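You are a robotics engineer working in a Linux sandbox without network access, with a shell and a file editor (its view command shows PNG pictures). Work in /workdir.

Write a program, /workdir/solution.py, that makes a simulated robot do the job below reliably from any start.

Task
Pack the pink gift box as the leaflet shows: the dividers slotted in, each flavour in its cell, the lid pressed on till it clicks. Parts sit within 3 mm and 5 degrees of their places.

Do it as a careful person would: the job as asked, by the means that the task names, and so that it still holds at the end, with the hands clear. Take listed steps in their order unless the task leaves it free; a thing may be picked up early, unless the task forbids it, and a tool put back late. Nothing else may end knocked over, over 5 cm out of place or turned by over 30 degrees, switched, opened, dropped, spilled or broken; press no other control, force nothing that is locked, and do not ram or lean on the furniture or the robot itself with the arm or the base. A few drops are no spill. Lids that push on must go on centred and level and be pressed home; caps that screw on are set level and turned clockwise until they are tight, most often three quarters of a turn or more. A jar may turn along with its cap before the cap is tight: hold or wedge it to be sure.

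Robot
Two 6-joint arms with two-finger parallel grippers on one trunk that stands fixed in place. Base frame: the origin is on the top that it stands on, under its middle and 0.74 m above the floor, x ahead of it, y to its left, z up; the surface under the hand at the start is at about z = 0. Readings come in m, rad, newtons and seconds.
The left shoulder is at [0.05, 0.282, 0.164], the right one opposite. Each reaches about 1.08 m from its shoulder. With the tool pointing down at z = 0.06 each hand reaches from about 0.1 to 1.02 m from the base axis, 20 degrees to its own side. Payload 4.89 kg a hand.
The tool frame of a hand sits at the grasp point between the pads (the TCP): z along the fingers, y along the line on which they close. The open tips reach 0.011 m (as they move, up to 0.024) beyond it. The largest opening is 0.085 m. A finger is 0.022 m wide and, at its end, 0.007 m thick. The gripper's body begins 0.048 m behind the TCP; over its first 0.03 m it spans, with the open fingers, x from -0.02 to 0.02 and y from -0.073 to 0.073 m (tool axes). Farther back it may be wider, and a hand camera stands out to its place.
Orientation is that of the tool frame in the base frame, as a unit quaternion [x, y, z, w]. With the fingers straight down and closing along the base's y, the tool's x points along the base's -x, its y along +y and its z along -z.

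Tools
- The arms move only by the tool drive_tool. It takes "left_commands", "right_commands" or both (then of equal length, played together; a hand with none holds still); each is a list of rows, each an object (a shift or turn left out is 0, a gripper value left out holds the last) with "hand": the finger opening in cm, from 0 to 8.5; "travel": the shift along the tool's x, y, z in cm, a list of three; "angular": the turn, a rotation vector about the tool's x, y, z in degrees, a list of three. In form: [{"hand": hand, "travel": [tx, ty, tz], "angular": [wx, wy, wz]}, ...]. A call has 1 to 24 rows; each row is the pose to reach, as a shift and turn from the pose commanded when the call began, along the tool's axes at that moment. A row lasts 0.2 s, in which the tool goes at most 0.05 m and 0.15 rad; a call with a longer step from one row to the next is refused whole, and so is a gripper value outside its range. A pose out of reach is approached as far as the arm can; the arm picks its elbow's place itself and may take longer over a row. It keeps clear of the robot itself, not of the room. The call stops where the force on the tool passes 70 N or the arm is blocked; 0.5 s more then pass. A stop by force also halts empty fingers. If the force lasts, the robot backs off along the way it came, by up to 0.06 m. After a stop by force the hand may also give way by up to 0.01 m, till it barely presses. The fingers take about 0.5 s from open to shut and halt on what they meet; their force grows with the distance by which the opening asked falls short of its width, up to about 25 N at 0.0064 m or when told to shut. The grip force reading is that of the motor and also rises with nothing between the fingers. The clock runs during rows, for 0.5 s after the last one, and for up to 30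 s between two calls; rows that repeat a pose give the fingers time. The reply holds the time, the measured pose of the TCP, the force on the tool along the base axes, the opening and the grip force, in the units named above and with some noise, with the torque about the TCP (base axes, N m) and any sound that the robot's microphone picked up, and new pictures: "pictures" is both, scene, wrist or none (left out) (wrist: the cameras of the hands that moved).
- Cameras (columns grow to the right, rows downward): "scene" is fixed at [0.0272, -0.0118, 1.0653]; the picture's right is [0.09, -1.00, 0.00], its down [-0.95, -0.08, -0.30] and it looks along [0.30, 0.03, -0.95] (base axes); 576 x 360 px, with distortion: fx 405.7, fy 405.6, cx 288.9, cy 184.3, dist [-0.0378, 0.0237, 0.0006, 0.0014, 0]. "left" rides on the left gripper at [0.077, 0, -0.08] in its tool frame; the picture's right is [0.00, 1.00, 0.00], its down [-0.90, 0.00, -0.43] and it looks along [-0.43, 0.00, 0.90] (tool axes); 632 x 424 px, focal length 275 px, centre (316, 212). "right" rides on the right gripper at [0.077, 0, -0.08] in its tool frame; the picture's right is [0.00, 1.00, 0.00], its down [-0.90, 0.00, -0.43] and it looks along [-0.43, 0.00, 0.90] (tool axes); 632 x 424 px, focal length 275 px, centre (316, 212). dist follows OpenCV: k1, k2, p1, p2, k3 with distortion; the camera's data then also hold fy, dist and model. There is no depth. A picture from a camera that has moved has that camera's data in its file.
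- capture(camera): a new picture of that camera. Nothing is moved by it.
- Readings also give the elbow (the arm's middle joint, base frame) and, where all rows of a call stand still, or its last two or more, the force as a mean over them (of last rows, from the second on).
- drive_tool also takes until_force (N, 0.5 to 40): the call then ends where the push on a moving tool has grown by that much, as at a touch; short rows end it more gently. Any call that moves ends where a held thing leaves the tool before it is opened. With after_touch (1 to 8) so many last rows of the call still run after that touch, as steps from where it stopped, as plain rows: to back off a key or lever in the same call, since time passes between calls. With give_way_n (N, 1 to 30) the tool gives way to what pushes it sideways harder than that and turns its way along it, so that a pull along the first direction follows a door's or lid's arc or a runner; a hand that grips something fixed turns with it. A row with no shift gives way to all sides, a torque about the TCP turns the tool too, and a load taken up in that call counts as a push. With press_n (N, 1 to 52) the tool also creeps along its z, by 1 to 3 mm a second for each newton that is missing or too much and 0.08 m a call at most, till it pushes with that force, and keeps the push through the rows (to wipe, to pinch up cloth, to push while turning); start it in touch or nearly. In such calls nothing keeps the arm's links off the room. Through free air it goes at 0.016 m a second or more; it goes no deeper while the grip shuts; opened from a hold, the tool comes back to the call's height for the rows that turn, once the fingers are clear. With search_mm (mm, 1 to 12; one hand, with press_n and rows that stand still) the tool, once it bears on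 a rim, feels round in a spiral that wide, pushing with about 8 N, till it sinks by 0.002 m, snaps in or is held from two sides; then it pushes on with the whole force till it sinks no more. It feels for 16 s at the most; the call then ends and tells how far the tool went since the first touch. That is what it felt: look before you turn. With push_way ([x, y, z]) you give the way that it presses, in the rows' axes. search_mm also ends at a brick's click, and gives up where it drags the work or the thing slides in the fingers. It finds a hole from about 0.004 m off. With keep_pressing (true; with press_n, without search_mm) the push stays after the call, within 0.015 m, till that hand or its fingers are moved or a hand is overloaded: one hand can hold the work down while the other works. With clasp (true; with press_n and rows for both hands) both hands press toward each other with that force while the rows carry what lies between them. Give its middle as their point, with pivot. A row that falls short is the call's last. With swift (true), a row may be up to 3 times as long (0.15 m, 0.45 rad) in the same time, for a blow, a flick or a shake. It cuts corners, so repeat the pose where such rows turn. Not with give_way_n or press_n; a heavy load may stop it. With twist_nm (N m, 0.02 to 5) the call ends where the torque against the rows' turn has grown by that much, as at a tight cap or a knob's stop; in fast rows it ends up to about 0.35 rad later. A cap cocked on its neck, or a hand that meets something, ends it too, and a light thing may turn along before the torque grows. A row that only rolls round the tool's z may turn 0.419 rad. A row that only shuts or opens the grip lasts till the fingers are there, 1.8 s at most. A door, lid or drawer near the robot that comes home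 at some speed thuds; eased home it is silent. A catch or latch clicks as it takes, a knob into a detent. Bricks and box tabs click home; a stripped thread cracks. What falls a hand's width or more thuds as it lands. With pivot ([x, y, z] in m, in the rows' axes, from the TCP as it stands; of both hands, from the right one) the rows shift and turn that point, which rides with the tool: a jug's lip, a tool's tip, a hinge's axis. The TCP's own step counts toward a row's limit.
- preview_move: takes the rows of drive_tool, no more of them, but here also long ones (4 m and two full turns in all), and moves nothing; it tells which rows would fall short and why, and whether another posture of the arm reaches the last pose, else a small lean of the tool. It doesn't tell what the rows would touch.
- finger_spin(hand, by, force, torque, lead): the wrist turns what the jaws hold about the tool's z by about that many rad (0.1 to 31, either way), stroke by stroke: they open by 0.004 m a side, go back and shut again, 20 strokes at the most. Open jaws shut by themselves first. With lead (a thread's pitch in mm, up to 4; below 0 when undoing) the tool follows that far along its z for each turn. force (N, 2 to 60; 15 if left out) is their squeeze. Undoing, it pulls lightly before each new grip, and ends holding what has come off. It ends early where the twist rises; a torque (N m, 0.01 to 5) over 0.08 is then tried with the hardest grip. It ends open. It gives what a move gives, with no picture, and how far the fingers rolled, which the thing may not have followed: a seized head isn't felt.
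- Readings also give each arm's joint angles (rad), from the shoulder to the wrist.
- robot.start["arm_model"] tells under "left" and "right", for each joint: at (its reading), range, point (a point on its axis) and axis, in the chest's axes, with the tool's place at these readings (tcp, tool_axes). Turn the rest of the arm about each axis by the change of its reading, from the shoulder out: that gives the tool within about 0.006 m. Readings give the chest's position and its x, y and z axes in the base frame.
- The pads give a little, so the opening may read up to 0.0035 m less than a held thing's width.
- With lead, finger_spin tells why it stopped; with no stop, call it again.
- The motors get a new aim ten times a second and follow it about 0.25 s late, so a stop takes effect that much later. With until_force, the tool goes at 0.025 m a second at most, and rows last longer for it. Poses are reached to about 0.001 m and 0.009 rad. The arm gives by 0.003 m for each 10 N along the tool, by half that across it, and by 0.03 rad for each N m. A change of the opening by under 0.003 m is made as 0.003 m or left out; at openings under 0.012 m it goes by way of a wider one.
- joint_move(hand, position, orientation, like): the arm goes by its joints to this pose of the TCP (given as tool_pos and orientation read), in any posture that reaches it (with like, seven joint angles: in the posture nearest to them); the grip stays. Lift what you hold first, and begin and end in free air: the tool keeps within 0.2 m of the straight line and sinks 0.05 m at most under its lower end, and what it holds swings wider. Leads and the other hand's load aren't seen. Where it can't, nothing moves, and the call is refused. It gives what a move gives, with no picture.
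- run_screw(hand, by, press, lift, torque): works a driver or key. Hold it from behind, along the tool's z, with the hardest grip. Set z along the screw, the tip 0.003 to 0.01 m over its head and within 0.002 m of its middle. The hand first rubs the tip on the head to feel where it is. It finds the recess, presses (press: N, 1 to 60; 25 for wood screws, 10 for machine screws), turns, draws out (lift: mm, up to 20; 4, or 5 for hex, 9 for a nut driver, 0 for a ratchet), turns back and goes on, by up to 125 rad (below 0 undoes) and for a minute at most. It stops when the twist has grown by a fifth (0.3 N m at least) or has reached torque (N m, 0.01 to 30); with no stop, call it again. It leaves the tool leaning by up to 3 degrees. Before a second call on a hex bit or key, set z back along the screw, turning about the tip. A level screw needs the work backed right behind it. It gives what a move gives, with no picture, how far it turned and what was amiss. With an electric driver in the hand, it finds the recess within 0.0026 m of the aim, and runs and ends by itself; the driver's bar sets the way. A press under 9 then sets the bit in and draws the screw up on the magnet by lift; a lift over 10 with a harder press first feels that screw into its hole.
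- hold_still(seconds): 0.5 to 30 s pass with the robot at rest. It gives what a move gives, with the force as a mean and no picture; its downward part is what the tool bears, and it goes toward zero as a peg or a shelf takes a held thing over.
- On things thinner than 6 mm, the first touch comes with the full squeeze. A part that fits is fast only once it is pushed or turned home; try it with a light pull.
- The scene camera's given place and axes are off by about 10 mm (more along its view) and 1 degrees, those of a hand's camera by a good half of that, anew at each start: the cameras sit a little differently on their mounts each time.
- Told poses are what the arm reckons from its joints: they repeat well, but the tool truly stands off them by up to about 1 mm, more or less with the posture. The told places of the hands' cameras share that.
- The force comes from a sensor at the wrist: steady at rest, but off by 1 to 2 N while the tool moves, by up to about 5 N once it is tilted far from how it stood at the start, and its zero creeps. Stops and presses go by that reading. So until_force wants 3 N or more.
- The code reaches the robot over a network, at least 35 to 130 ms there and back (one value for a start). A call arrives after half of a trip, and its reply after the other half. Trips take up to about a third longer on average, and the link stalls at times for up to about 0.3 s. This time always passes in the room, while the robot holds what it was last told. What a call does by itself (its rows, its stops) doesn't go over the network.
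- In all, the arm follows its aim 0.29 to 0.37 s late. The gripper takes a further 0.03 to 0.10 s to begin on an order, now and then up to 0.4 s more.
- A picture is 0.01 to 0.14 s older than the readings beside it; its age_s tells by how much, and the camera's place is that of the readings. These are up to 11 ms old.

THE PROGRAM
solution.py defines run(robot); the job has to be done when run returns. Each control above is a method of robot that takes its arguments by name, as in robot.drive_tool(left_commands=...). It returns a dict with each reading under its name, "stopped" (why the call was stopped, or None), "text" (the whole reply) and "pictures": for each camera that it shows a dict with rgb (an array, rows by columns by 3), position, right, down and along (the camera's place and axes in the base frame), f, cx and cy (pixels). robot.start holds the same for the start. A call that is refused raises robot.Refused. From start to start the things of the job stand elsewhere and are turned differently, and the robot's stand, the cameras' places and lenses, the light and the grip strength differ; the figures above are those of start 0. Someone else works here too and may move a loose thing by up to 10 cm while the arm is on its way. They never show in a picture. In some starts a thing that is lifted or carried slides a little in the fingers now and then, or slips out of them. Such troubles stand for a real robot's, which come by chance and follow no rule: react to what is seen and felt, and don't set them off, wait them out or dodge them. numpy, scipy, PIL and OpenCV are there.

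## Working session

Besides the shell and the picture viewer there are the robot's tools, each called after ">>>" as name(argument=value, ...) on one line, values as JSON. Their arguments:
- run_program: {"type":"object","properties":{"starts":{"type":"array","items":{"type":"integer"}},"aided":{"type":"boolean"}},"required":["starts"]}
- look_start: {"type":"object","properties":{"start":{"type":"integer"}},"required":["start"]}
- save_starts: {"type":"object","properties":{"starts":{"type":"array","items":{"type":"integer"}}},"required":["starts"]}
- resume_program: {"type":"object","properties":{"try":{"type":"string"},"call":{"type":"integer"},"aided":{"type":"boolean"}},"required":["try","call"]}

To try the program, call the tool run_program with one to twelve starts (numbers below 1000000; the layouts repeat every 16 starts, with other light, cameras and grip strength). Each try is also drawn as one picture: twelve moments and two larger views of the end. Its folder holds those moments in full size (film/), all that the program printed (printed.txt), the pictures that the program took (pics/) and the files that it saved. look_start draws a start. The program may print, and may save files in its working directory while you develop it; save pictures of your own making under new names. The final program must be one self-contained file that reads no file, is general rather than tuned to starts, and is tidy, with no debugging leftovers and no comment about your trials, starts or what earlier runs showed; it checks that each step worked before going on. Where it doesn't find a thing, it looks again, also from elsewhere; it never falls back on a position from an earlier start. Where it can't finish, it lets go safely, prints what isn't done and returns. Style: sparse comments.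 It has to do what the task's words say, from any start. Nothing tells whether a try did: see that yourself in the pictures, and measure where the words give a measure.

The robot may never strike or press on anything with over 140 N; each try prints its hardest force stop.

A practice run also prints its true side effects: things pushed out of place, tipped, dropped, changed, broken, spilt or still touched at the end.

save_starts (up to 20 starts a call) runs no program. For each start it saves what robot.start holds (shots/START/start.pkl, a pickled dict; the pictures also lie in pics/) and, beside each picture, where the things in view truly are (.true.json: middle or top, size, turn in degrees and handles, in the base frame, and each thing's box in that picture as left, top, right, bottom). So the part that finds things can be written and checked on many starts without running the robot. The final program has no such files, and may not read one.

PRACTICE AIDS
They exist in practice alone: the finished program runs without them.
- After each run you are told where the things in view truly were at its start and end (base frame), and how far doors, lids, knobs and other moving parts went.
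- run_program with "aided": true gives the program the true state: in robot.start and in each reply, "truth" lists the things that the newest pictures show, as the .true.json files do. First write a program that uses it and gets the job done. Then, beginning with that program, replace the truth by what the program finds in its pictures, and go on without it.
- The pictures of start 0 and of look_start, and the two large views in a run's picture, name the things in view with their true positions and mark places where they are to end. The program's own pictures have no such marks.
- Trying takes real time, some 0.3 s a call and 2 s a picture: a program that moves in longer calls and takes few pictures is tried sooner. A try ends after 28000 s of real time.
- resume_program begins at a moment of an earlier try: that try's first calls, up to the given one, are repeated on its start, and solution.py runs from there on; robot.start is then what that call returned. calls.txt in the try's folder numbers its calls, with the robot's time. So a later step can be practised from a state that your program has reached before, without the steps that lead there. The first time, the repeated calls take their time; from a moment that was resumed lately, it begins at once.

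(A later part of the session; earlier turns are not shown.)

```bash
cd /workdir; ls; wc -l src/*; cat build.sh; cat src/a_head.py src/b_shapes.py
```

```text
__pycache__
build.sh
dev
pics
runs
shots
solution.py
src
start0
summ.py
   76 src/a_head.py
  102 src/b_shapes.py
  150 src/c_find.py
  201 src/c_see.py
  245 src/d_arm.py
  593 src/e_job.py
 1367 total
#!/bin/bash
cd /workdir
if [ "$1" = final ]; then cat src/a_head.py src/b_shapes.py src/c_see.py src/c_find.py src/d_arm.py src/e_job.py | grep -v '#DBG$' > solution.py
else cat src/a_head.py src/b_shapes.py src/c_see.py src/c_find.py src/d_arm.py src/e_job.py dev/wrap.py > solution.py; fi
python -m py_compile solution.py && wc -l solution.py
"""Packs the pink gift box: teal divider, white dividers, crackers by flavour, lid."""
import collections
import copy
import itertools

import cv2
import numpy as np
from scipy import ndimage
from scipy.spatial.transform import Rotation

X, Y, Z = np.eye(3)


class Trouble(Exception):
    """A step could not be done."""


def spin(axis, angle):
    return Rotation.from_rotvec(np.asarray(axis, float) * angle).as_matrix()


def pose(position=(0, 0, 0), axes=np.eye(3)):
    out = np.eye(4)
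    out[:3, :3], out[:3, 3] = axes, position
    return out


def shift(x=0.0, y=0.0, z=0.0):
    return pose((x, y, z))


def turn(axis, angle):
    return pose(axes=spin(axis, angle))


def upright(position, yaw):
    return pose(position, spin(Z, yaw))


def pointing_down(position, yaw, lean=0.0):
    return upright(position, yaw) @ turn(Y, np.pi + lean)


def inverse(frame):
    return pose(-frame[:3, :3].T @ frame[:3, 3], frame[:3, :3].T)


def apply(frame, points):
    return np.asarray(points) @ frame[:3, :3].T + frame[:3, 3]


def yaw_of(frame):
    return np.arctan2(frame[1, 0], frame[0, 0])


def rotvec(frame):
    return Rotation.from_matrix(frame[:3, :3]).as_rotvec()


def norm(vectors):
    return np.linalg.norm(vectors, axis=-1)


def unit(vectors):
    return vectors / np.maximum(norm(vectors), 1e-12)[..., None]


def gap(a, b):
    """Distance and angle between two frames."""
    return norm(a[:3, 3] - b[:3, 3]), norm(rotvec(inverse(a) @ b))


def blend(a, b, share):
    return pose(a[:3, 3] + share * (b[:3, 3] - a[:3, 3]), a[:3, :3] @ spin(rotvec(inverse(a) @ b), share))


# ---------------------------------------------------------------- the parts

def corners(low, high):
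    return np.array(list(itertools.product(*zip(low, high))))


def slab(length, width, bottom, top, stuff, x=0.0, y=0.0):
    return (x - length / 2, y - width / 2, bottom), (x + length / 2, y + width / 2, top), stuff


class Shape:
    """A part as a union of blocks; x runs along it and z points up from the middle of its foot."""

    def __init__(self, blocks, spacing=0.003, creased=False):
        self.creased, self.hidden = creased, -1.0
        self.low, self.high = (np.array([item[i] for item in blocks]) for i in (0, 1))
        names = [item[2] for item in blocks]
        self.stuff = np.array(names + [""])
        self.rank = np.array([len(names) - names.index(name) for name in names] + [0])
        self.size = self.high.max(0) - self.low.min(0)
        self.top = self.high[:, 2].max()
        self.corners = corners(self.low.min(0), self.high.max(0))
        self.middle = self.corners.mean(0)
        points, tangents = [], []
        for low, high, name in zip(self.low, self.high, names):
            for a, b in itertools.combinations(corners(low, high), 2):
                along, length = unit(b - a), norm(b - a)
                if np.count_nonzero(along) == 1 and length > 0.004 and name not in FLAVOURS:
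                    count, inset = max(3, round(length / spacing)), min(0.003, 0.35 * length) * along
                    points += list(np.linspace(a + inset, b - inset, count))
                    tangents += [along] * count
        self.points, self.tangents = np.array(points), np.array(tangents)

    def only(self, kept):
        part = copy.copy(self)
        part.points, part.tangents = self.points[kept], self.tangents[kept]
        return part

    def above(self, height):
        """The shape without what a rack or the box hides."""
        part = self.only(self.points[:, 2] > height)
        part.hidden = height
        return part

    def ends(self):
        """The shape with only the short edges across it."""
        part = self.only(self.tangents[:, 1] != 0)
        part.creased = self.stuff[0] == "white"
        return part

    def cast(self, eye, rays):
        """The first block that each ray meets (-1 for none), the axis of the face it meets, and how far off."""
        rays = np.where(np.abs(rays) < 1e-9, 1e-9, rays)[:, None]
        first, second = (self.low - eye) / rays, (self.high - eye) / rays
        entry = np.minimum(first, second)
        far = np.where((entry.max(2) < np.maximum(first, second).min(2)) & (entry.max(2) > 0), entry.max(2), np.inf)
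        hit, rows = far.argmin(1), np.arange(len(far))
        return np.where(np.isfinite(far.min(1)), hit, -1), entry[rows, hit].argmax(1), far.min(1)


def cracker(flavour):
    biscuits = [slab(0.0595, 0.0048, 0, 0.0605, "biscuit", y=side * 0.00805) for side in (-1, 1)]
    filling = [slab(0.0566 - 2 * a, 0.0113, 0.002 + b, 0.0586 - b, flavour) for a, b in ((0, 0.006), (0.002, 0.002), (0.006, 0))]
    return Shape(biscuits + filling, creased=True)


def gift_box(stuff):
    return Shape([slab(0.156, 0.1151, 0.042, 0.045, stuff), slab(0.1641, 0.1231, 0.0321, 0.0328, stuff),
                  slab(0.1537, 0.1127, 0, 0.042, stuff)], spacing=0.005)


FLAVOURS = ("pandan", "vanilla", "chocolate")
SHAPES = {
    "box": gift_box("pink"),
    "box under lid": gift_box("pale pink"),
    "teal": Shape([slab(0.1063, 0.0093, 0, 0.0184, "teal"), slab(0.0245, 0.0093, 0.017, 0.0392, "teal")]
                  + [slab(0.0284, 0.0093, 0.017, 0.0392, "teal", side * 0.03895) for side in (-1, 1)]),
    "white": Shape([slab(0.148, 0.0096, 0.02, 0.0392, "white")]
                   + [slab(0.068, 0.0096, 0, 0.022, "white", side * 0.04) for side in (-1, 1)], creased=True),
    "lid": Shape([slab(0.0583, 0.0113, 0.0406, 0.0623, "pink")], spacing=0.002),
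    **{flavour: cracker(flavour) for flavour in FLAVOURS}}
BULK = {"box": (0.164, 0.123, 0.046), "teal": (0.108, 0.01, 0.04), "white": (0.149, 0.01, 0.04),
        "lid": (0.163, 0.122, 0.04), **dict.fromkeys(FLAVOURS, (0.061, 0.022, 0.061))}


def symmetries(kind):
    """The turns that leave a part as it is."""
    centre = shift(*SHAPES[kind].middle)
    return [centre @ turn(Y, quarter * np.pi / 2) @ turn(Z, flip) @ inverse(centre)
            for quarter in range(4 if kind in FLAVOURS else 1) for flip in (0, np.pi)]


# The leaflet's steps, each with the part's place in the box's frame.
FLOOR, RIM, LID_SEAT = 0.004, 0.046, 0.033
FROM_ABOVE = (("vanilla", "chocolate"), ("chocolate", "pandan"), ("pandan", "vanilla"))
STEPS = ([("teal", upright((0, 0, FLOOR), np.pi / 2))]
         + [("white", shift(0, side * 0.0185, FLOOR)) for side in (-1, 1)]
         + [(flavour, shift(0.0765 * (row.index(flavour) - 0.5), 0.037 * (1 - number), FLOOR))
            for flavour in FLAVOURS for number, row in enumerate(FROM_ABOVE) if flavour in row]
         + [("lid", shift(z=LID_SEAT))])
```

```bash
cd /workdir; cat src/c_see.py
```

```text
# ---------------------------------------------------------------- seeing

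TABLE_TINT = np.array([1.0, 0.96, 0.87], np.float32)
HUES = {"pink": (353, 17, 0.2), "pale pink": (357, 19, 0.06), "teal": (168, 26, 0.22), "pandan": (95, 27, 0.22),
        "vanilla": (56, 11, 0.3), "biscuit": (35, 9, 0.38), "chocolate": (12, 16, 0.14)}
EDGE_TINTS = {"pink": (1, -1.04, 0), "pale pink": (2.5, -2.6, 0), "teal": (-1.4, 1, 0.5)}


def told_camera(shot):
    return pose(shot["position"], Rotation.from_matrix(np.c_[shot["right"], shot["down"], shot["along"]]).as_matrix())


def ramp(value, low, high):
    return np.clip((value - low) / (high - low), 0, 1)


def sample(image, pixels):
    pixels = np.asarray(pixels, np.float32)
    grid = pixels.reshape(len(pixels), -1, 2)
    values = cv2.remap(image, grid, None, cv2.INTER_LINEAR, borderMode=cv2.BORDER_CONSTANT)
    return values.reshape(pixels.shape[:-1] + image.shape[2:])


def gripper_corners(opening):
    half, reach = opening / 2, finger_reach(opening)
    solids = [corners((-0.038, -0.04, -0.1), (0.038, 0.04, -0.066))]
    for side in ([1, 1, 1], [1, -1, 1]):
        pad = corners((-0.011, half, reach - 0.04), (0.011, half + 0.011, reach - 0.001))
        link = corners((-0.014, half - 0.001, reach - 0.06), (0.014, half + 0.023, reach - 0.034))
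        root = corners((-0.02, 0.008, -0.09), (0.02, 0.045 + 0.35 * half, -0.07))
        solids += [np.vstack([pad, link]) * side, np.vstack([link, root]) * side]
    return solids


class Picture:
    """One picture of a hand camera, with its colours taken relative to the table's."""

    def __init__(self, arm, shot, opening):
        self.arm, self.told, self.opening = arm, told_camera(shot), opening
        self.focal, self.middle = shot["f"], np.array([shot["cx"], shot["cy"]]) - 0.5
        rgb = cv2.GaussianBlur(shot["rgb"].astype(np.float32), (0, 0), 0.7)
        few = rgb[::4, ::4].reshape(-1, 3)
        pale = few[(few.min(1) > 0.62 * few.max(1)) & (few.max(1) > 0.5 * np.percentile(few.max(1), 90))]
        self.rgb = rgb / np.median(pale if len(pale) > 200 else few, 0) * TABLE_TINT
        self.maps = {}

    @property
    def camera(self):
        return self.told @ self.arm.lens

    @property
    def tool(self):
        return self.told @ inverse(self.arm.mount)

    def project(self, points, camera=None):
        local = apply(inverse(self.camera if camera is None else camera), points)
        return self.middle + self.focal * local[..., :2] / np.maximum(local[..., 2:], 1e-3)

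    def rays(self, pixels):
        flat = (pixels - self.middle) / self.focal
        return np.concatenate([flat, np.ones_like(flat[..., :1])], -1) @ self.camera[:3, :3].T

    def colour(self, name):
        """How much each pixel looks like the named stuff, from 0 to 1."""
        if name not in self.maps:
            hue, strength, light = cv2.split(cv2.cvtColor(self.rgb, cv2.COLOR_RGB2HSV))
            if name == "white":
                likeness = ramp(strength, 0.3, 0.2) * ramp(light, 0.3, 0.45)
            else:
                middle, spread, least = HUES[name]
                off = np.abs((hue - middle + 180) % 360 - 180)
                likeness = ramp(off, spread + 3, spread - 3) * ramp(strength, least - 0.06, least + 0.06) * ramp(light, 0.08, 0.14)
                if name == "chocolate":
                    likeness *= ramp(light, 0.9, 0.7) * ramp(strength, 0.8, 0.66)
            self.maps[name] = likeness.astype(np.float32)
        return self.maps[name]

    def brightness(self):
        """High where a pixel is lighter and less yellow than the table."""
        return 3 * np.clip(self.rgb[..., 2], 0.75, 1.15) + 3 * np.clip(self.rgb[..., 2] - self.rgb[..., 0], -0.15, 0)

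    def open_view(self, covers=()):
        """1 where neither the gripper nor one of the covers (corner points) is in the way."""
        mask = np.ones(self.rgb.shape[:2], np.uint8)
        for points in [apply(self.tool, solid) for solid in gripper_corners(self.opening)] + list(covers):
            outline = cv2.convexHull(np.clip(self.project(points), -5000, 5000).round().astype(np.int32))
            cv2.fillConvexPoly(mask, outline, 0)
        margin = 5 if self.arm.calibrated else 41
        return cv2.erode(mask, np.ones((margin, margin), np.uint8)).astype(np.float32)

    def edges(self, shape, frame, mask):
        """Points on the shape's visible edges, their outward normals in the picture, and what lies inside."""
        points = apply(frame, shape.points)
        pixels = self.project(points)
        along = self.project(points + 0.001 * shape.tangents @ frame[:3, :3].T) - pixels
        normals = unit(along) @ [[0, 1], [-1, 0]]
        eye = apply(inverse(frame), self.camera[:3, 3])
        (a, a_face, a_far), (b, b_face, b_far) = (
            shape.cast(eye, self.rays(pixels + side * normals) @ frame[:3, :3]) for side in (-0.6, 0.6))
        depth = apply(inverse(self.camera), points)[:, 2]
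        a_top, b_top = (face == np.abs(frame[2, :3]).argmax() for face in (a_face, b_face))
        swap = (shape.rank[b] > shape.rank[a]) | ((shape.rank[b] == shape.rank[a]) & b_top & ~a_top)
        normals[swap] *= -1
        inner, on_top = np.where(swap, b, a), np.where(swap, b_top, a_top)
        differ = (shape.stuff[a] != shape.stuff[b]) | (shape.creased & (a_top != b_top))
        seen = np.maximum(a_far, b_far) > depth - 0.002
        keep = differ & seen & (sample(mask, pixels) > 0.99) & (norm(along) > 0.25 * self.focal * 0.001 / np.abs(depth))
        return shape.points[keep], pixels[keep], normals[keep], shape.stuff[inner[keep]], on_top[keep]

    def faces(self, shape, frame, mask):
        """Pixels that the shape should fill, with the stuff at each."""
        outline = self.project(apply(frame, shape.corners))
        low, high = np.maximum(outline.min(0), 0), np.minimum(outline.max(0), mask.shape[::-1])
        pixels = low + np.random.default_rng(0).random((700, 2)) * np.maximum(high - low, 0)
        eye, rays = apply(inverse(frame), self.camera[:3, 3]), self.rays(pixels) @ frame[:3, :3]
        hit, _, far = shape.cast(eye, rays)
        keep = (hit >= 0) & (eye[2] + np.minimum(far, 9) * rays[:, 2] > shape.hidden) & (sample(mask, pixels) > 0.99)
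        return pixels[keep], shape.stuff[hit[keep]]

    def snap_to_edges(self, shape, frame, mask, reach):
        """For each visible edge point: where the picture shows it along its normal, and how clearly."""
        points, pixels, normals, stuff, on_top = self.edges(shape, frame, mask)
        if not len(points):
            return points, pixels, normals, np.zeros(0)
        offsets = np.arange(-reach - 2.5, reach + 2.6, 0.5)
        lines = pixels[:, None] + offsets[:, None] * normals[:, None]
        sideways = (normals @ [[0, 1], [-1, 0]])[:, None]
        profile = np.mean([sample(self.rgb, lines + step * sideways) for step in (-2, -1, 0, 1, 2)], 0)
        change = profile[:, 6:-4] - profile[:, 4:-6]
        slope = norm(change)
        fits = sample(mask, lines)[:, 10:] * sample(mask, lines)[:, :-10]
        for name in set(stuff):
            mine = stuff == name
            if name in EDGE_TINTS:
                slope[mine] = np.maximum(-change[mine] @ EDGE_TINTS[name], 0)
            like = sample(self.colour(name), lines[mine])
            inside, outside = np.maximum(like[:, :-10], like[:, 2:-8]), np.minimum(like[:, 10:], like[:, 8:-2])
            top, darker = on_top[mine, None], change[mine][..., 2 if name == "white" else 0] < 0
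            by_colour = ramp(inside - outside, 0, 0.6)
            if name == "white":
                fits[mine] *= inside * np.where(top & ~darker, 0.25, 1)
            elif name == "biscuit":
                fits[mine] *= np.maximum(by_colour, 0.8 * inside * (top & darker))
            else:
                fits[mine] *= by_colour
        merit = fits * slope / (slope + np.where(stuff == "white", 0.02, 0.06)[:, None])
        at = np.argmax(merit * (1 - 0.3 * (offsets[5:-5] / reach) ** 2), 1)
        rows = np.arange(len(at))
        clear = merit[rows, at]
        for _ in range(3):
            at = np.clip(at, 1, slope.shape[1] - 2)
            at = at - 1 + np.argmax([slope[rows, at - 1], slope[rows, at], slope[rows, at + 1]], 0)
        clear *= (at > 0) & (at < slope.shape[1] - 1)
        at = np.clip(at, 1, slope.shape[1] - 2)
        before, peak, after = (slope[rows, at + step] for step in (-1, 0, 1))
        fine = np.clip(0.5 * (after - before) / np.maximum(2 * peak - before - after, 1e-6), -1, 1)
        return points, pixels + (offsets[5:-5][at] + 0.5 * fine)[:, None] * normals, normals, clear


def nudge(change):
    return pose(change[:3], Rotation.from_rotvec(change[3:6]).as_matrix())


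def fit(shape, frame, pictures, slack, reaches=(8, 5, 3, 2, 2), covers=(), calibrate=False):
    """Moves the frame till the shape's edges lie on those in the pictures.

    slack holds the expected error along and about the frame's axes. With calibrate the camera's mount is
    solved too. Returns the frame and the share of visible edge points that were found where they belong.
    """
    spread = np.r_[slack, np.array([0.006, 0.006, 0.012, 0.01, 0.01, 0.01]) * calibrate]
    free = np.flatnonzero(spread)
    change, start, arm = np.zeros(12), frame, pictures[0].arm
    lens = arm.lens
    masks = [picture.open_view(covers) for picture in pictures]
    for reach in reaches:
        found = [picture.snap_to_edges(shape, frame, mask, reach) for picture, mask in zip(pictures, masks)]
        clear = np.concatenate([edge[3] for edge in found])
        if len(clear) < min(12, len(free)):
            return start, 0.0

        def misses(trial):
            moved, bent = start @ nudge(trial), lens @ nudge(trial[6:])
            return np.concatenate([
                np.sum((picture.project(apply(moved, points), picture.told @ bent if calibrate else None)
                        - pixels) * normals, 1) for picture, (points, pixels, normals, _) in zip(pictures, found)])

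        miss = misses(change)
        slopes = np.stack([(misses(change + 1e-5 * np.eye(12)[i]) - miss) / 1e-5 for i in free], 1)
        step = np.zeros(len(free))
        for scale in (reach, reach / 2, reach / 3, reach / 4, reach / 4):
            weights = clear ** 2 / (1 + ((miss + slopes @ step) / scale) ** 2) ** 2
            step = -np.linalg.solve(slopes.T * weights @ slopes + np.diag(spread[free] ** -2.0),
                                    slopes.T @ (weights * miss) + change[free] / spread[free] ** 2)
        change[free] += step
        frame = start @ nudge(change)
        if calibrate:
            arm.lens = lens @ nudge(change[6:])
    fit.last = (found, miss + slopes @ step, clear, slopes, weights)  #DBG
    return frame, float(np.mean(ramp(clear, 0.15, 0.45) * ramp(np.abs(miss + slopes @ step), 1.6, 0.8)))
```

```bash
cd /workdir; cat src/c_find.py
```

```text
# ---------------------------------------------------------------- finding

CELL = 0.002


def plan_view(pictures, evidence, height, middle, radius):
    """The pictures' mean evidence on a level square; rows run along y and columns along x."""
    steps = np.arange(-round(radius / CELL), round(radius / CELL) + 1) * CELL
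    points = np.stack(np.broadcast_arrays(middle[0] + steps, middle[1] + steps[:, None], height), -1)
    total, count = np.zeros((2, len(steps), len(steps)), np.float32)
    for picture in pictures:
        pixels = picture.project(points)
        seen = sample(picture.open_view(), pixels) > 0.99
        total += seen * sample(evidence(picture), pixels)
        count += seen
    return np.where(count > 0, total / np.maximum(count, 1), np.nan)


def evidence_for(stuff):
    return Picture.brightness if stuff == "white" else lambda picture: picture.colour(stuff)


def bars(plan, middle, length, width, most):
    """The places (x, y, yaw) where the plan view best shows a bar of this size."""
    seen, centre = np.isfinite(plan).astype(np.float32), (len(plan) - 1) / 2
    both = np.dstack([np.nan_to_num(plan), seen]).astype(np.float32)
    third, across = round(length / 3 / CELL), round((width / 2 + 0.005) / CELL)
    peaks = []
    for yaw in np.linspace(0, np.pi, 36, endpoint=False):
        warp = cv2.getRotationMatrix2D((centre, centre), np.degrees(yaw), 1)
        turned = cv2.warpAffine(both, warp, plan.shape)
        core, strip = (cv2.blur(turned, (third | 1, rows | 1)) for rows in (round(0.7 * width / CELL), 3))
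        known = (core[..., 1] > 0.5) & (strip[..., 1] > 0.5)
        core, strip = (mean[..., 0] / np.maximum(mean[..., 1], 0.01) for mean in (core, strip))
        ridge = known * (core - np.maximum(np.roll(strip, across, 0), np.roll(strip, -across, 0)))
        parts = np.array([np.roll(ridge, third * k, 1) for k in range(-2, 3)])
        score = (parts[1:4].min(0) + parts[1:4].mean(0) - np.maximum(parts[::4].max(0), 0)) / 2
        for row, column in np.argwhere((score > 0.05) & (score == cv2.dilate(score, np.ones((9, 15))))):
            place = middle[:2] + spin(Z, yaw)[:2, :2] @ [column - centre, row - centre] * CELL
            peaks.append((score[row, column], *place, yaw))
    best = []
    for peak in sorted(peaks, reverse=True):
        if len(best) < most and all(np.hypot(peak[1] - other[1], peak[2] - other[2]) > max(0.025, length / 4) for other in best):
            best.append(peak)
    bars.last = best  #DBG
    return [peak[1:] for peak in best]


def likeness(shape, frame, pictures, covers=()):
    """How well the colours inside the shape's outline agree with it."""
    shares = {}
    for picture in pictures:
        pixels, stuff = picture.faces(shape, frame, picture.open_view(covers))
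        for name in set(stuff):
            shares.setdefault(name, []).extend(sample(picture.colour(name), pixels[stuff == name]).ravel())
    return min((np.mean(values) for values in shares.values()), default=0.0)


def match(shape, frame, pictures, slack, reaches=(8, 5, 3, 2), covers=()):
    """How sure it is, from 0 to 1, that the shape is near the frame, and its fitted frame."""
    frame, quality = fit(shape, frame, pictures, slack, reaches, covers)
    match.last = quality, likeness(shape, frame, pictures, covers)  #DBG
    return quality * ramp(likeness(shape, frame, pictures, covers), 0.15, 0.6), frame


def is_lying(frame):
    return abs(frame[2, 1]) > 0.6


def match_loose(kind, frame, pictures, covers=()):
    shape, slack = SHAPES[kind], (0.01, 0.01, 0.004, 0.01, 0.05, 0.1)
    if kind not in ("teal", "white", *FLAVOURS):
        slack = 0.01, 0.01, 0, 0, 0, 0.1
    elif is_lying(frame):
        slack = 0.01, 0.002, 0.01, 0.02, 0.1, 0.02
    elif kind in FLAVOURS:
        shape, slack = shape.above(0.02), (0.01, 0.01, 0.003, 0.01, 0.01, 0.1)
    sure, frame = match(shape, frame, pictures, slack, covers=covers)
    return sure, shift(z=max(0, -apply(frame, shape.corners)[:, 2].min()) * (kind != "lid")) @ frame


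def middle_of(kind, frame):
    return apply(frame, SHAPES[kind].middle)


def overlap(kind, a, b):
    """Whether two frames would put parts of this kind into each other."""
    spine = apply(inverse(a) @ b, np.linspace(-0.5, 0.5, 9)[:, None] * X * BULK[kind] + SHAPES[kind].middle)
    return (np.abs(spine - SHAPES[kind].middle) < np.add(BULK[kind], 0.016) / 2).all(1).any()


def find(kind, pictures, middle, radius, lying=False, covers=()):
    """The likeliest frames of parts of this kind, as (sureness, frame), the best first."""
    shape = SHAPES[kind]
    length, thick = shape.size[:2]
    if lying:
        stuff, width, height = shape.stuff[0], shape.top, thick
        rests = [turn(Z, flip) @ shift(0, width / 2, thick / 2) @ turn(X, np.pi / 2) for flip in (0, np.pi)]
    else:
        foot = 0.008 if kind in FLAVOURS else 0
        stuff, width, height = shape.stuff[-2], 0.012 if foot else thick, shape.top + foot
        rests = [shift(z=foot)]
    places = bars(plan_view(pictures, evidence_for(stuff), height, middle, radius), middle, length, width, 8)
    found = [match_loose(kind, upright((x, y, 0), yaw) @ rest, pictures, covers) for x, y, yaw in places for rest in rests]
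    return distinct(kind, found)


def distinct(kind, found):
    best = []
    for sure, frame in sorted(found, key=lambda item: -item[0]):
        if not any(overlap(kind, frame, other) for _, other in best):
            best.append((sure, frame))
    return best


def find_leaflet(pictures):
    """The frame of the leaflet's foot (x along it, z up its face) and its width, from its print seen twice."""
    finder, marks = cv2.SIFT_create(1200), []
    for picture in pictures:
        grey = np.clip(picture.rgb.mean(2) * 190, 0, 255).astype(np.uint8)
        spots, traits = finder.detectAndCompute(grey, picture.open_view().astype(np.uint8))
        if len(spots) > 1:
            marks.append((picture.camera[:3, 3], unit(picture.rays(np.array([spot.pt for spot in spots]))), traits))
    points = [np.zeros((0, 3))]
    for (eye_a, rays_a, traits_a), (eye_b, rays_b, traits_b) in itertools.combinations(marks, 2):
        pairs = np.array([(first.queryIdx, first.trainIdx) for first, second in cv2.BFMatcher().knnMatch(traits_a, traits_b, 2)
                          if first.distance < 0.8 * second.distance], int).reshape(-1, 2)
        a, b = rays_a[pairs[:, 0]], rays_b[pairs[:, 1]]
        across = np.cross(a, b)
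        on_a, on_b = (eye + ray * (np.sum(np.cross(eye_b - eye_a, other) * across, 1) / (norm(across) ** 2 + 1e-9))[:, None]
                      for eye, ray, other in ((eye_a, a, b), (eye_b, b, a)))
        points.append(on_a[(norm(on_a - on_b) < 0.003) & (norm(across) > 0.12) & (on_a[:, 2] > 0.02) & (on_a[:, 2] < 0.28)])
    points = np.vstack(points)
    best = np.zeros((0, 3)), None
    for three in points[np.random.default_rng(0).integers(len(points), size=(1500, 3))] if len(points) else ():
        normal = unit(np.cross(three[1] - three[0], three[2] - three[0]))
        on = points[np.abs((points - three[0]) @ normal) < 0.004]
        if 0.2 < abs(normal[2]) < 0.8 and np.sum(on[:, 2] > 0.075) > np.sum(best[0][:, 2] > 0.075):
            best = on, normal * np.sign(normal[2])
    on, normal = best
    find_leaflet.last = len(on), np.sum(on[:, 2] > 0.075), len(points)  #DBG
    if np.sum(on[:, 2] > 0.075) < 8:
        return None
    along = unit(np.cross(Z, normal))
    up = np.cross(normal, along)
    ends = np.percentile(on[on[:, 2] > 0.075] @ along, [1, 99])
    foot = on.mean(0) - up * on[:, 2].mean() / up[2] + along * (ends.mean() - on.mean(0) @ along)
    return pose(foot, np.c_[along, -normal, up]), ends[1] - ends[0]
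```

```bash
cd /workdir; cat src/d_arm.py
```

```text
# ---------------------------------------------------------------- arms

UPPER_ARM, FOREARM, WRIST, HAND = 0.425, 0.392, 0.1, 0.242
SHOULDER_OFFSET, WRIST_OFFSET = 0.138, 0.134
NO_LOAD = np.zeros((0, 4))


def block(frame, half, radius=0.0):
    return inverse(frame), np.asarray(half, float), radius


def capsule(a, b, radius):
    a, b = np.asarray(a, float), np.asarray(b, float)
    along = unit(b - a)
    across = unit(np.cross(along, [0.3, 0.5, 0.8]))
    return block(pose((a + b) / 2, np.c_[along, across, np.cross(along, across)]), (norm(b - a) / 2, 0, 0), radius)


def distance(points, obstacle):
    into, half, radius = obstacle
    over = np.abs(apply(into, points)) - half
    return norm(np.maximum(over, 0)) + np.minimum(over.max(-1), 0) - radius


MAST = [capsule((0, 0, -0.02), (0, 0, 0.03), 0.046),
        block(shift(-0.02, 0, 0.1), (0.075, 0.022, 0.012), 0.004),
        capsule((0, 0, 0.08), (-0.25, 0, 0.8), 0.022)]


def hand_spheres(opening):
    """Fingers, linkage, palm and camera as spheres (x, y, z, radius) in the tool frame."""
    half, reach = opening / 2, finger_reach(opening)
    balls = [(0, 0, -0.085, 0.04), (0, 0, -0.13, 0.043), (0, 0, -0.17, 0.043),
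             (0.055, 0, -0.105, 0.018), (0.082, 0.008, -0.09, 0.02), (0.082, -0.008, -0.09, 0.02)]
    for side in (-1, 1):
        balls += [(x, side * (half + 0.0038), reach - z, 0.004) for x in (-0.0075, 0, 0.0075) for z in (0.004, 0.012)]
        balls += [(x, side * (half + 0.007), reach - 0.028, 0.008) for x in (-0.005, 0.005)]
        balls += [(0, side * (half + 0.012), reach - 0.052, 0.016), (0, side * (0.042 + 0.3 * half), -0.075, 0.02)]
    return np.array(balls)


def finger_reach(opening):
    """How far the finger tips stand out beyond the grasp point."""
    return 0.0243 - 0.0133 * (max(opening - 0.01, 0) / 0.075) ** 2.2


class Arm:
    def __init__(self, robot, side):
        self.robot, self.side = robot, side
        self.sign = 1 if side == "left" else -1
        model = robot.start["arm_model"][side]
        self.base = np.array(model["point"][0]) + robot.start["chest position"]
        self.limits = np.abs(np.array(model["range"])[[0, 3, 6], 1]) - 0.05
        self.lens, self.calibrated = np.eye(4), False
        self.load, self.heard = NO_LOAD, ""
        self.bias = np.zeros(3), np.eye(3)
        self.read(robot.start)
        self.mount = inverse(self.tool) @ told_camera(robot.start["pictures"][side])
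        self.aim, self.grip = self.tool.copy(), min(self.opening, 0.085)

    def read(self, reply):
        self.reply = reply
        self.told = pose(reply[self.side + "_tool_pos"], Rotation.from_quat(reply[self.side + "_orientation"]).as_matrix())
        self.tool = pose(self.told[:3, 3] + self.bias[0], self.bias[1] @ self.told[:3, :3])
        self.opening = reply[self.side + "_opening"]
        self.force = np.array(reply.get(self.side + "_mean force", reply[self.side + "_force"]))

    def look(self):
        """Takes a picture and ties the pose readings to the camera's."""
        picture = Picture(self, self.robot.capture(camera=self.side)["pictures"][self.side], self.opening)
        self.tool, self.aim = picture.tool, picture.tool
        self.bias = self.tool[:3, 3] - self.told[:3, 3], self.tool[:3, :3] @ self.told[:3, :3].T
        return picture

    def wrist_axes(self, position, along):
        offset = position - HAND * along - self.base
        radius = np.maximum(np.hypot(offset[:, 0], offset[:, 1]), WRIST_OFFSET)
        heading = np.arctan2(offset[:, 1], offset[:, 0]) + self.sign * np.arcsin(WRIST_OFFSET / radius)
        ahead = np.stack([np.cos(heading), np.sin(heading), 0 * heading], 1)
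        inward = self.sign * np.cross(ahead, Z)
        return heading, ahead, inward, self.sign * unit(np.cross(inward, along))

    def posture(self, tools):
        """Links as (end, end, radius), the last joint's angle, and whether the joints allow each pose."""
        position, along = tools[:, :3, 3], tools[:, :3, 2]
        heading, ahead, inward, knuckle = self.wrist_axes(position, along)
        hub = position - HAND * along
        wrist = hub - WRIST * knuckle
        forward, rise = np.sum((wrist - self.base) * ahead, 1), wrist[:, 2] - self.base[2]
        cosine = (forward ** 2 + rise ** 2 - UPPER_ARM ** 2 - FOREARM ** 2) / (2 * UPPER_ARM * FOREARM)
        bend = np.arccos(np.clip(cosine, -1, 1))
        lean = np.arctan2(forward, rise) - np.arctan2(FOREARM * np.sin(bend), UPPER_ARM + FOREARM * np.cos(bend))
        elbow = self.base + UPPER_ARM * (np.sin(lean)[:, None] * ahead + np.cos(lean)[:, None] * Z)
        roll = np.arctan2(np.sum(tools[:, :3, 1] * knuckle, 1), -np.sum(tools[:, :3, 0] * knuckle, 1))
        allowed = ((np.abs(np.stack([heading, bend, roll], 1)) < self.limits).all(1) & (bend > 0.2)
                   & (np.abs(np.sum(along * inward, 1)) < 0.93) & (norm((hub - self.base)[:, :2]) > WRIST_OFFSET + 0.02))
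        base = self.base + 0 * hub
        links = [(base - 0.16 * Z, base + 0.02 * Z, 0.064),
                 (base + 0.04 * inward, base + 0.16 * inward, 0.062),
                 (base + SHOULDER_OFFSET * inward, elbow + SHOULDER_OFFSET * inward, 0.052),
                 (elbow + 0.02 * inward, elbow + 0.15 * inward, 0.057),
                 (elbow, wrist - WRIST_OFFSET * inward, 0.04),
                 (wrist - 0.145 * inward, wrist, 0.042),
                 (wrist - 0.01 * knuckle, hub + 0.01 * knuckle, 0.042),
                 (hub - 0.02 * along, hub + 0.09 * along, 0.042)]
        return links, roll, allowed

    def rolled(self, position, along, roll):
        """Tool poses with a given angle of the last joint."""
        knuckle = self.wrist_axes(position, along)[3]
        across = -knuckle * np.cos(roll)[:, None] - np.cross(along, knuckle) * np.sin(roll)[:, None]
        tools = np.tile(np.eye(4), (len(position), 1, 1))
        tools[:, :3] = np.stack([across, np.cross(along, across), along, position], 2)
        return tools

    def as_obstacles(self, tool=None):
        tool = self.aim if tool is None else tool
        links = [capsule(a[0], b[0], radius) for a, b, radius in self.posture(tool[None])[0]]
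        return links + [block(tool @ shift(*ball[:3]), (0, 0, 0), ball[3]) for ball in hand_spheres(self.grip)]

    def clearance(self, tools, obstacles, opening=None, load=None):
        """Least distance to the obstacles and to the arm's own links for each pose; -1 where it is out of reach."""
        tools = np.asarray(tools)
        links, _, allowed = self.posture(tools)
        balls = np.vstack([hand_spheres(self.grip if opening is None else opening), self.load if load is None else load])
        hand = np.einsum("nij,kj->nki", tools[:, :3, :3], balls[:, :3]) + tools[:, None, :3, 3]
        shares = np.linspace(0, 1, 8)[None, :, None]
        chain = [a[:, None] + shares * (b - a)[:, None] for a, b, _ in links[1:]]
        points = np.concatenate(chain + [hand], 1)
        radii = np.r_[np.repeat([link[2] for link in links[1:]], 8), balls[:, 3]]
        least = np.where(allowed, 1.0, -1.0)
        for obstacle in obstacles:
            least = np.minimum(least, (distance(points, obstacle) - radii).min(1))
        for (a, b, radius), first in zip(links[:3] + links[4:5], (40, 40, 40, 56)):
            along, offset = (b - a)[:, None], points[:, first:] - a[:, None]
            share = np.clip(np.sum(offset * along, 2) / np.sum(along * along, 2), 0, 1)
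            least = np.minimum(least, (norm(offset - share[..., None] * along) - radius - radii[first:]).min(1))
        return least

    def sweep(self, a, b):
        """Poses from a to b, along a line or an arc about the arm's base, that keep the last joint in range."""
        ends = np.array([a, b])
        rolls = self.posture(ends)[1]
        share = np.linspace(0, 1, 3 + int(max(gap(a, b)[0] / 0.02, abs(rolls[1] - rolls[0]) / 0.1, gap(a, b)[1] / 0.1)))
        mix = np.c_[1 - share, share]
        position = mix @ ends[:, :3, 3]
        offset = ends[:, :3, 3] - self.base
        bearing = np.arctan2(offset[:, 1], offset[:, 0])
        if abs(bearing[1] - bearing[0]) > 1.0:
            around = np.c_[np.cos(mix @ bearing), np.sin(mix @ bearing)]
            position[:, :2] = self.base[:2] + (mix @ norm(offset[:, :2]))[:, None] * around
        return self.rolled(position, unit(mix @ ends[:, :3, 2]), mix @ rolls)

    def routes(self, goal, obstacles):
        """Clear paths to the goal, the plainest first."""
        start = self.aim
        ends = np.array([start, goal])
        start_room, goal_room = self.clearance(ends, obstacles)
        if goal_room < 0:
            return
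        rolls = self.posture(ends)[1]

        def stop(position, share):
            along = unit((1 - share) * start[:3, 2] + share * goal[:3, 2])
            return self.rolled(np.array([position]), along[None], np.array([rolls @ [1 - share, share]]))[0]

        def raised(tool, height):
            return shift(z=max(0, height - tool[2, 3])) @ tool

        def options():
            yield []
            top = max(start[2, 3], goal[2, 3])
            for height in (top, top + 0.04, top + 0.1, top + 0.18):
                up, over = raised(start, height), raised(goal, height)
                yield [up, over]
                yield [up, stop([0.3, (start[1, 3] + goal[1, 3]) / 2, height], 0.5), over]
                yield [up, stop([0.3, start[1, 3], height], 0), stop([0.3, goal[1, 3], height], 1), over]
            chance = np.random.default_rng(0)
            for _ in range(150):
                yield [stop(end[:3, 3] + chance.uniform([-0.15, -0.15, 0], [0.2, 0.15, 0.2]), share)
                       for end, share in ((start, chance.uniform(0, 0.4)), (goal, chance.uniform(0.6, 1)))]

        for stops in options():
            stops = [start, *stops, goal]
            path = np.concatenate([self.sweep(a, b) for a, b in zip(stops, stops[1:])])
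            wanted = np.minimum(0.018, np.minimum(start_room + 0.2 * norm(path[:, :3, 3] - start[:3, 3]),
                                                  goal_room + 0.2 * norm(path[:, :3, 3] - goal[:3, 3]))) - 0.002
            if (self.clearance(path, obstacles) > wanted).all():
                yield path

    def rows(self, path):
        rows, last = [], np.zeros(3)
        for step in inverse(self.aim) @ np.asarray(path):
            short = rotvec(step)
            last = min(short, short - 2 * np.pi * unit(short), key=lambda vector: norm(vector - last))
            rows.append({"hand": 100 * self.grip, "travel": (100 * step[:3, 3]).tolist(), "angular": np.degrees(last).tolist()})
        return rows

    def reaches(self, path):
        """Asks the robot whether it would follow these poses."""
        reply = self.robot.preview_move(**{self.side + "_commands": self.rows(path)})
        if any("fall short" in key for key in reply): print("PREVIEW", reply["text"][:220])  #DBG
        return not any("fall short" in key for key in reply)

    def follow(self, path, pace=1.0, rest=0, **options):
        """Drives through the poses; returns False if the arm stopped or fell short."""
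        path = [self.aim, *path]
        costs = [max(far / 0.045, angle / 0.135) / pace for far, angle in map(gap, path, path[1:])]
        marks = np.r_[0, np.cumsum(costs) + 1e-9 * np.arange(1, len(path))]
        places = np.interp(np.linspace(0, marks[-1], 1 + max(1, int(np.ceil(marks[-1]))))[1:], marks, np.arange(len(path)))
        steps = [blend(path[int(at)], path[min(int(at) + 1, len(path) - 1)], at % 1) for at in places]
        steps += steps[-1:] * rest
        while steps:
            now, steps = steps[:21], steps[21:]
            self.read(self.robot.drive_tool(**{self.side + "_commands": self.rows(now)}, **options))
            self.heard += str(self.reply.get("heard", ""))
            short = self.reply["stopped"] or any("out of reach" in key for key in self.reply)
            self.aim = self.tool.copy() if short else now[-1]
            if short and "as much as was asked" not in str(short): print("STOP", self.reply["stopped"], [v for k, v in self.reply.items() if "out of reach" in k])  #DBG
            if len(self.load) and ("left the tool" in str(short) or self.opening < self.grip + 0.0015):
                self.load = NO_LOAD
                raise Trouble("it slipped out of the fingers")
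            if short:
                return False
        return True

    def move(self, path, pace=1.0, rest=0):
        if not self.follow(path, pace, rest):
            raise Trouble("the hand was stopped on its way")

        if opening != self.grip:
            self.grip = opening
            self.follow([self.aim], rest=1)

    def parked(self, heading):
        """A pose up and out of the other arm's way."""
        bearing = self.sign * (heading - 0.25)
        position = self.base + [0.55 * np.cos(bearing), 0.55 * np.sin(bearing), 0.26]
        return self.rolled(position[None], -Z[None], np.zeros(1))[0]

    def is_parked(self, heading):
        return gap(self.aim, self.parked(heading))[0] < 0.02
```

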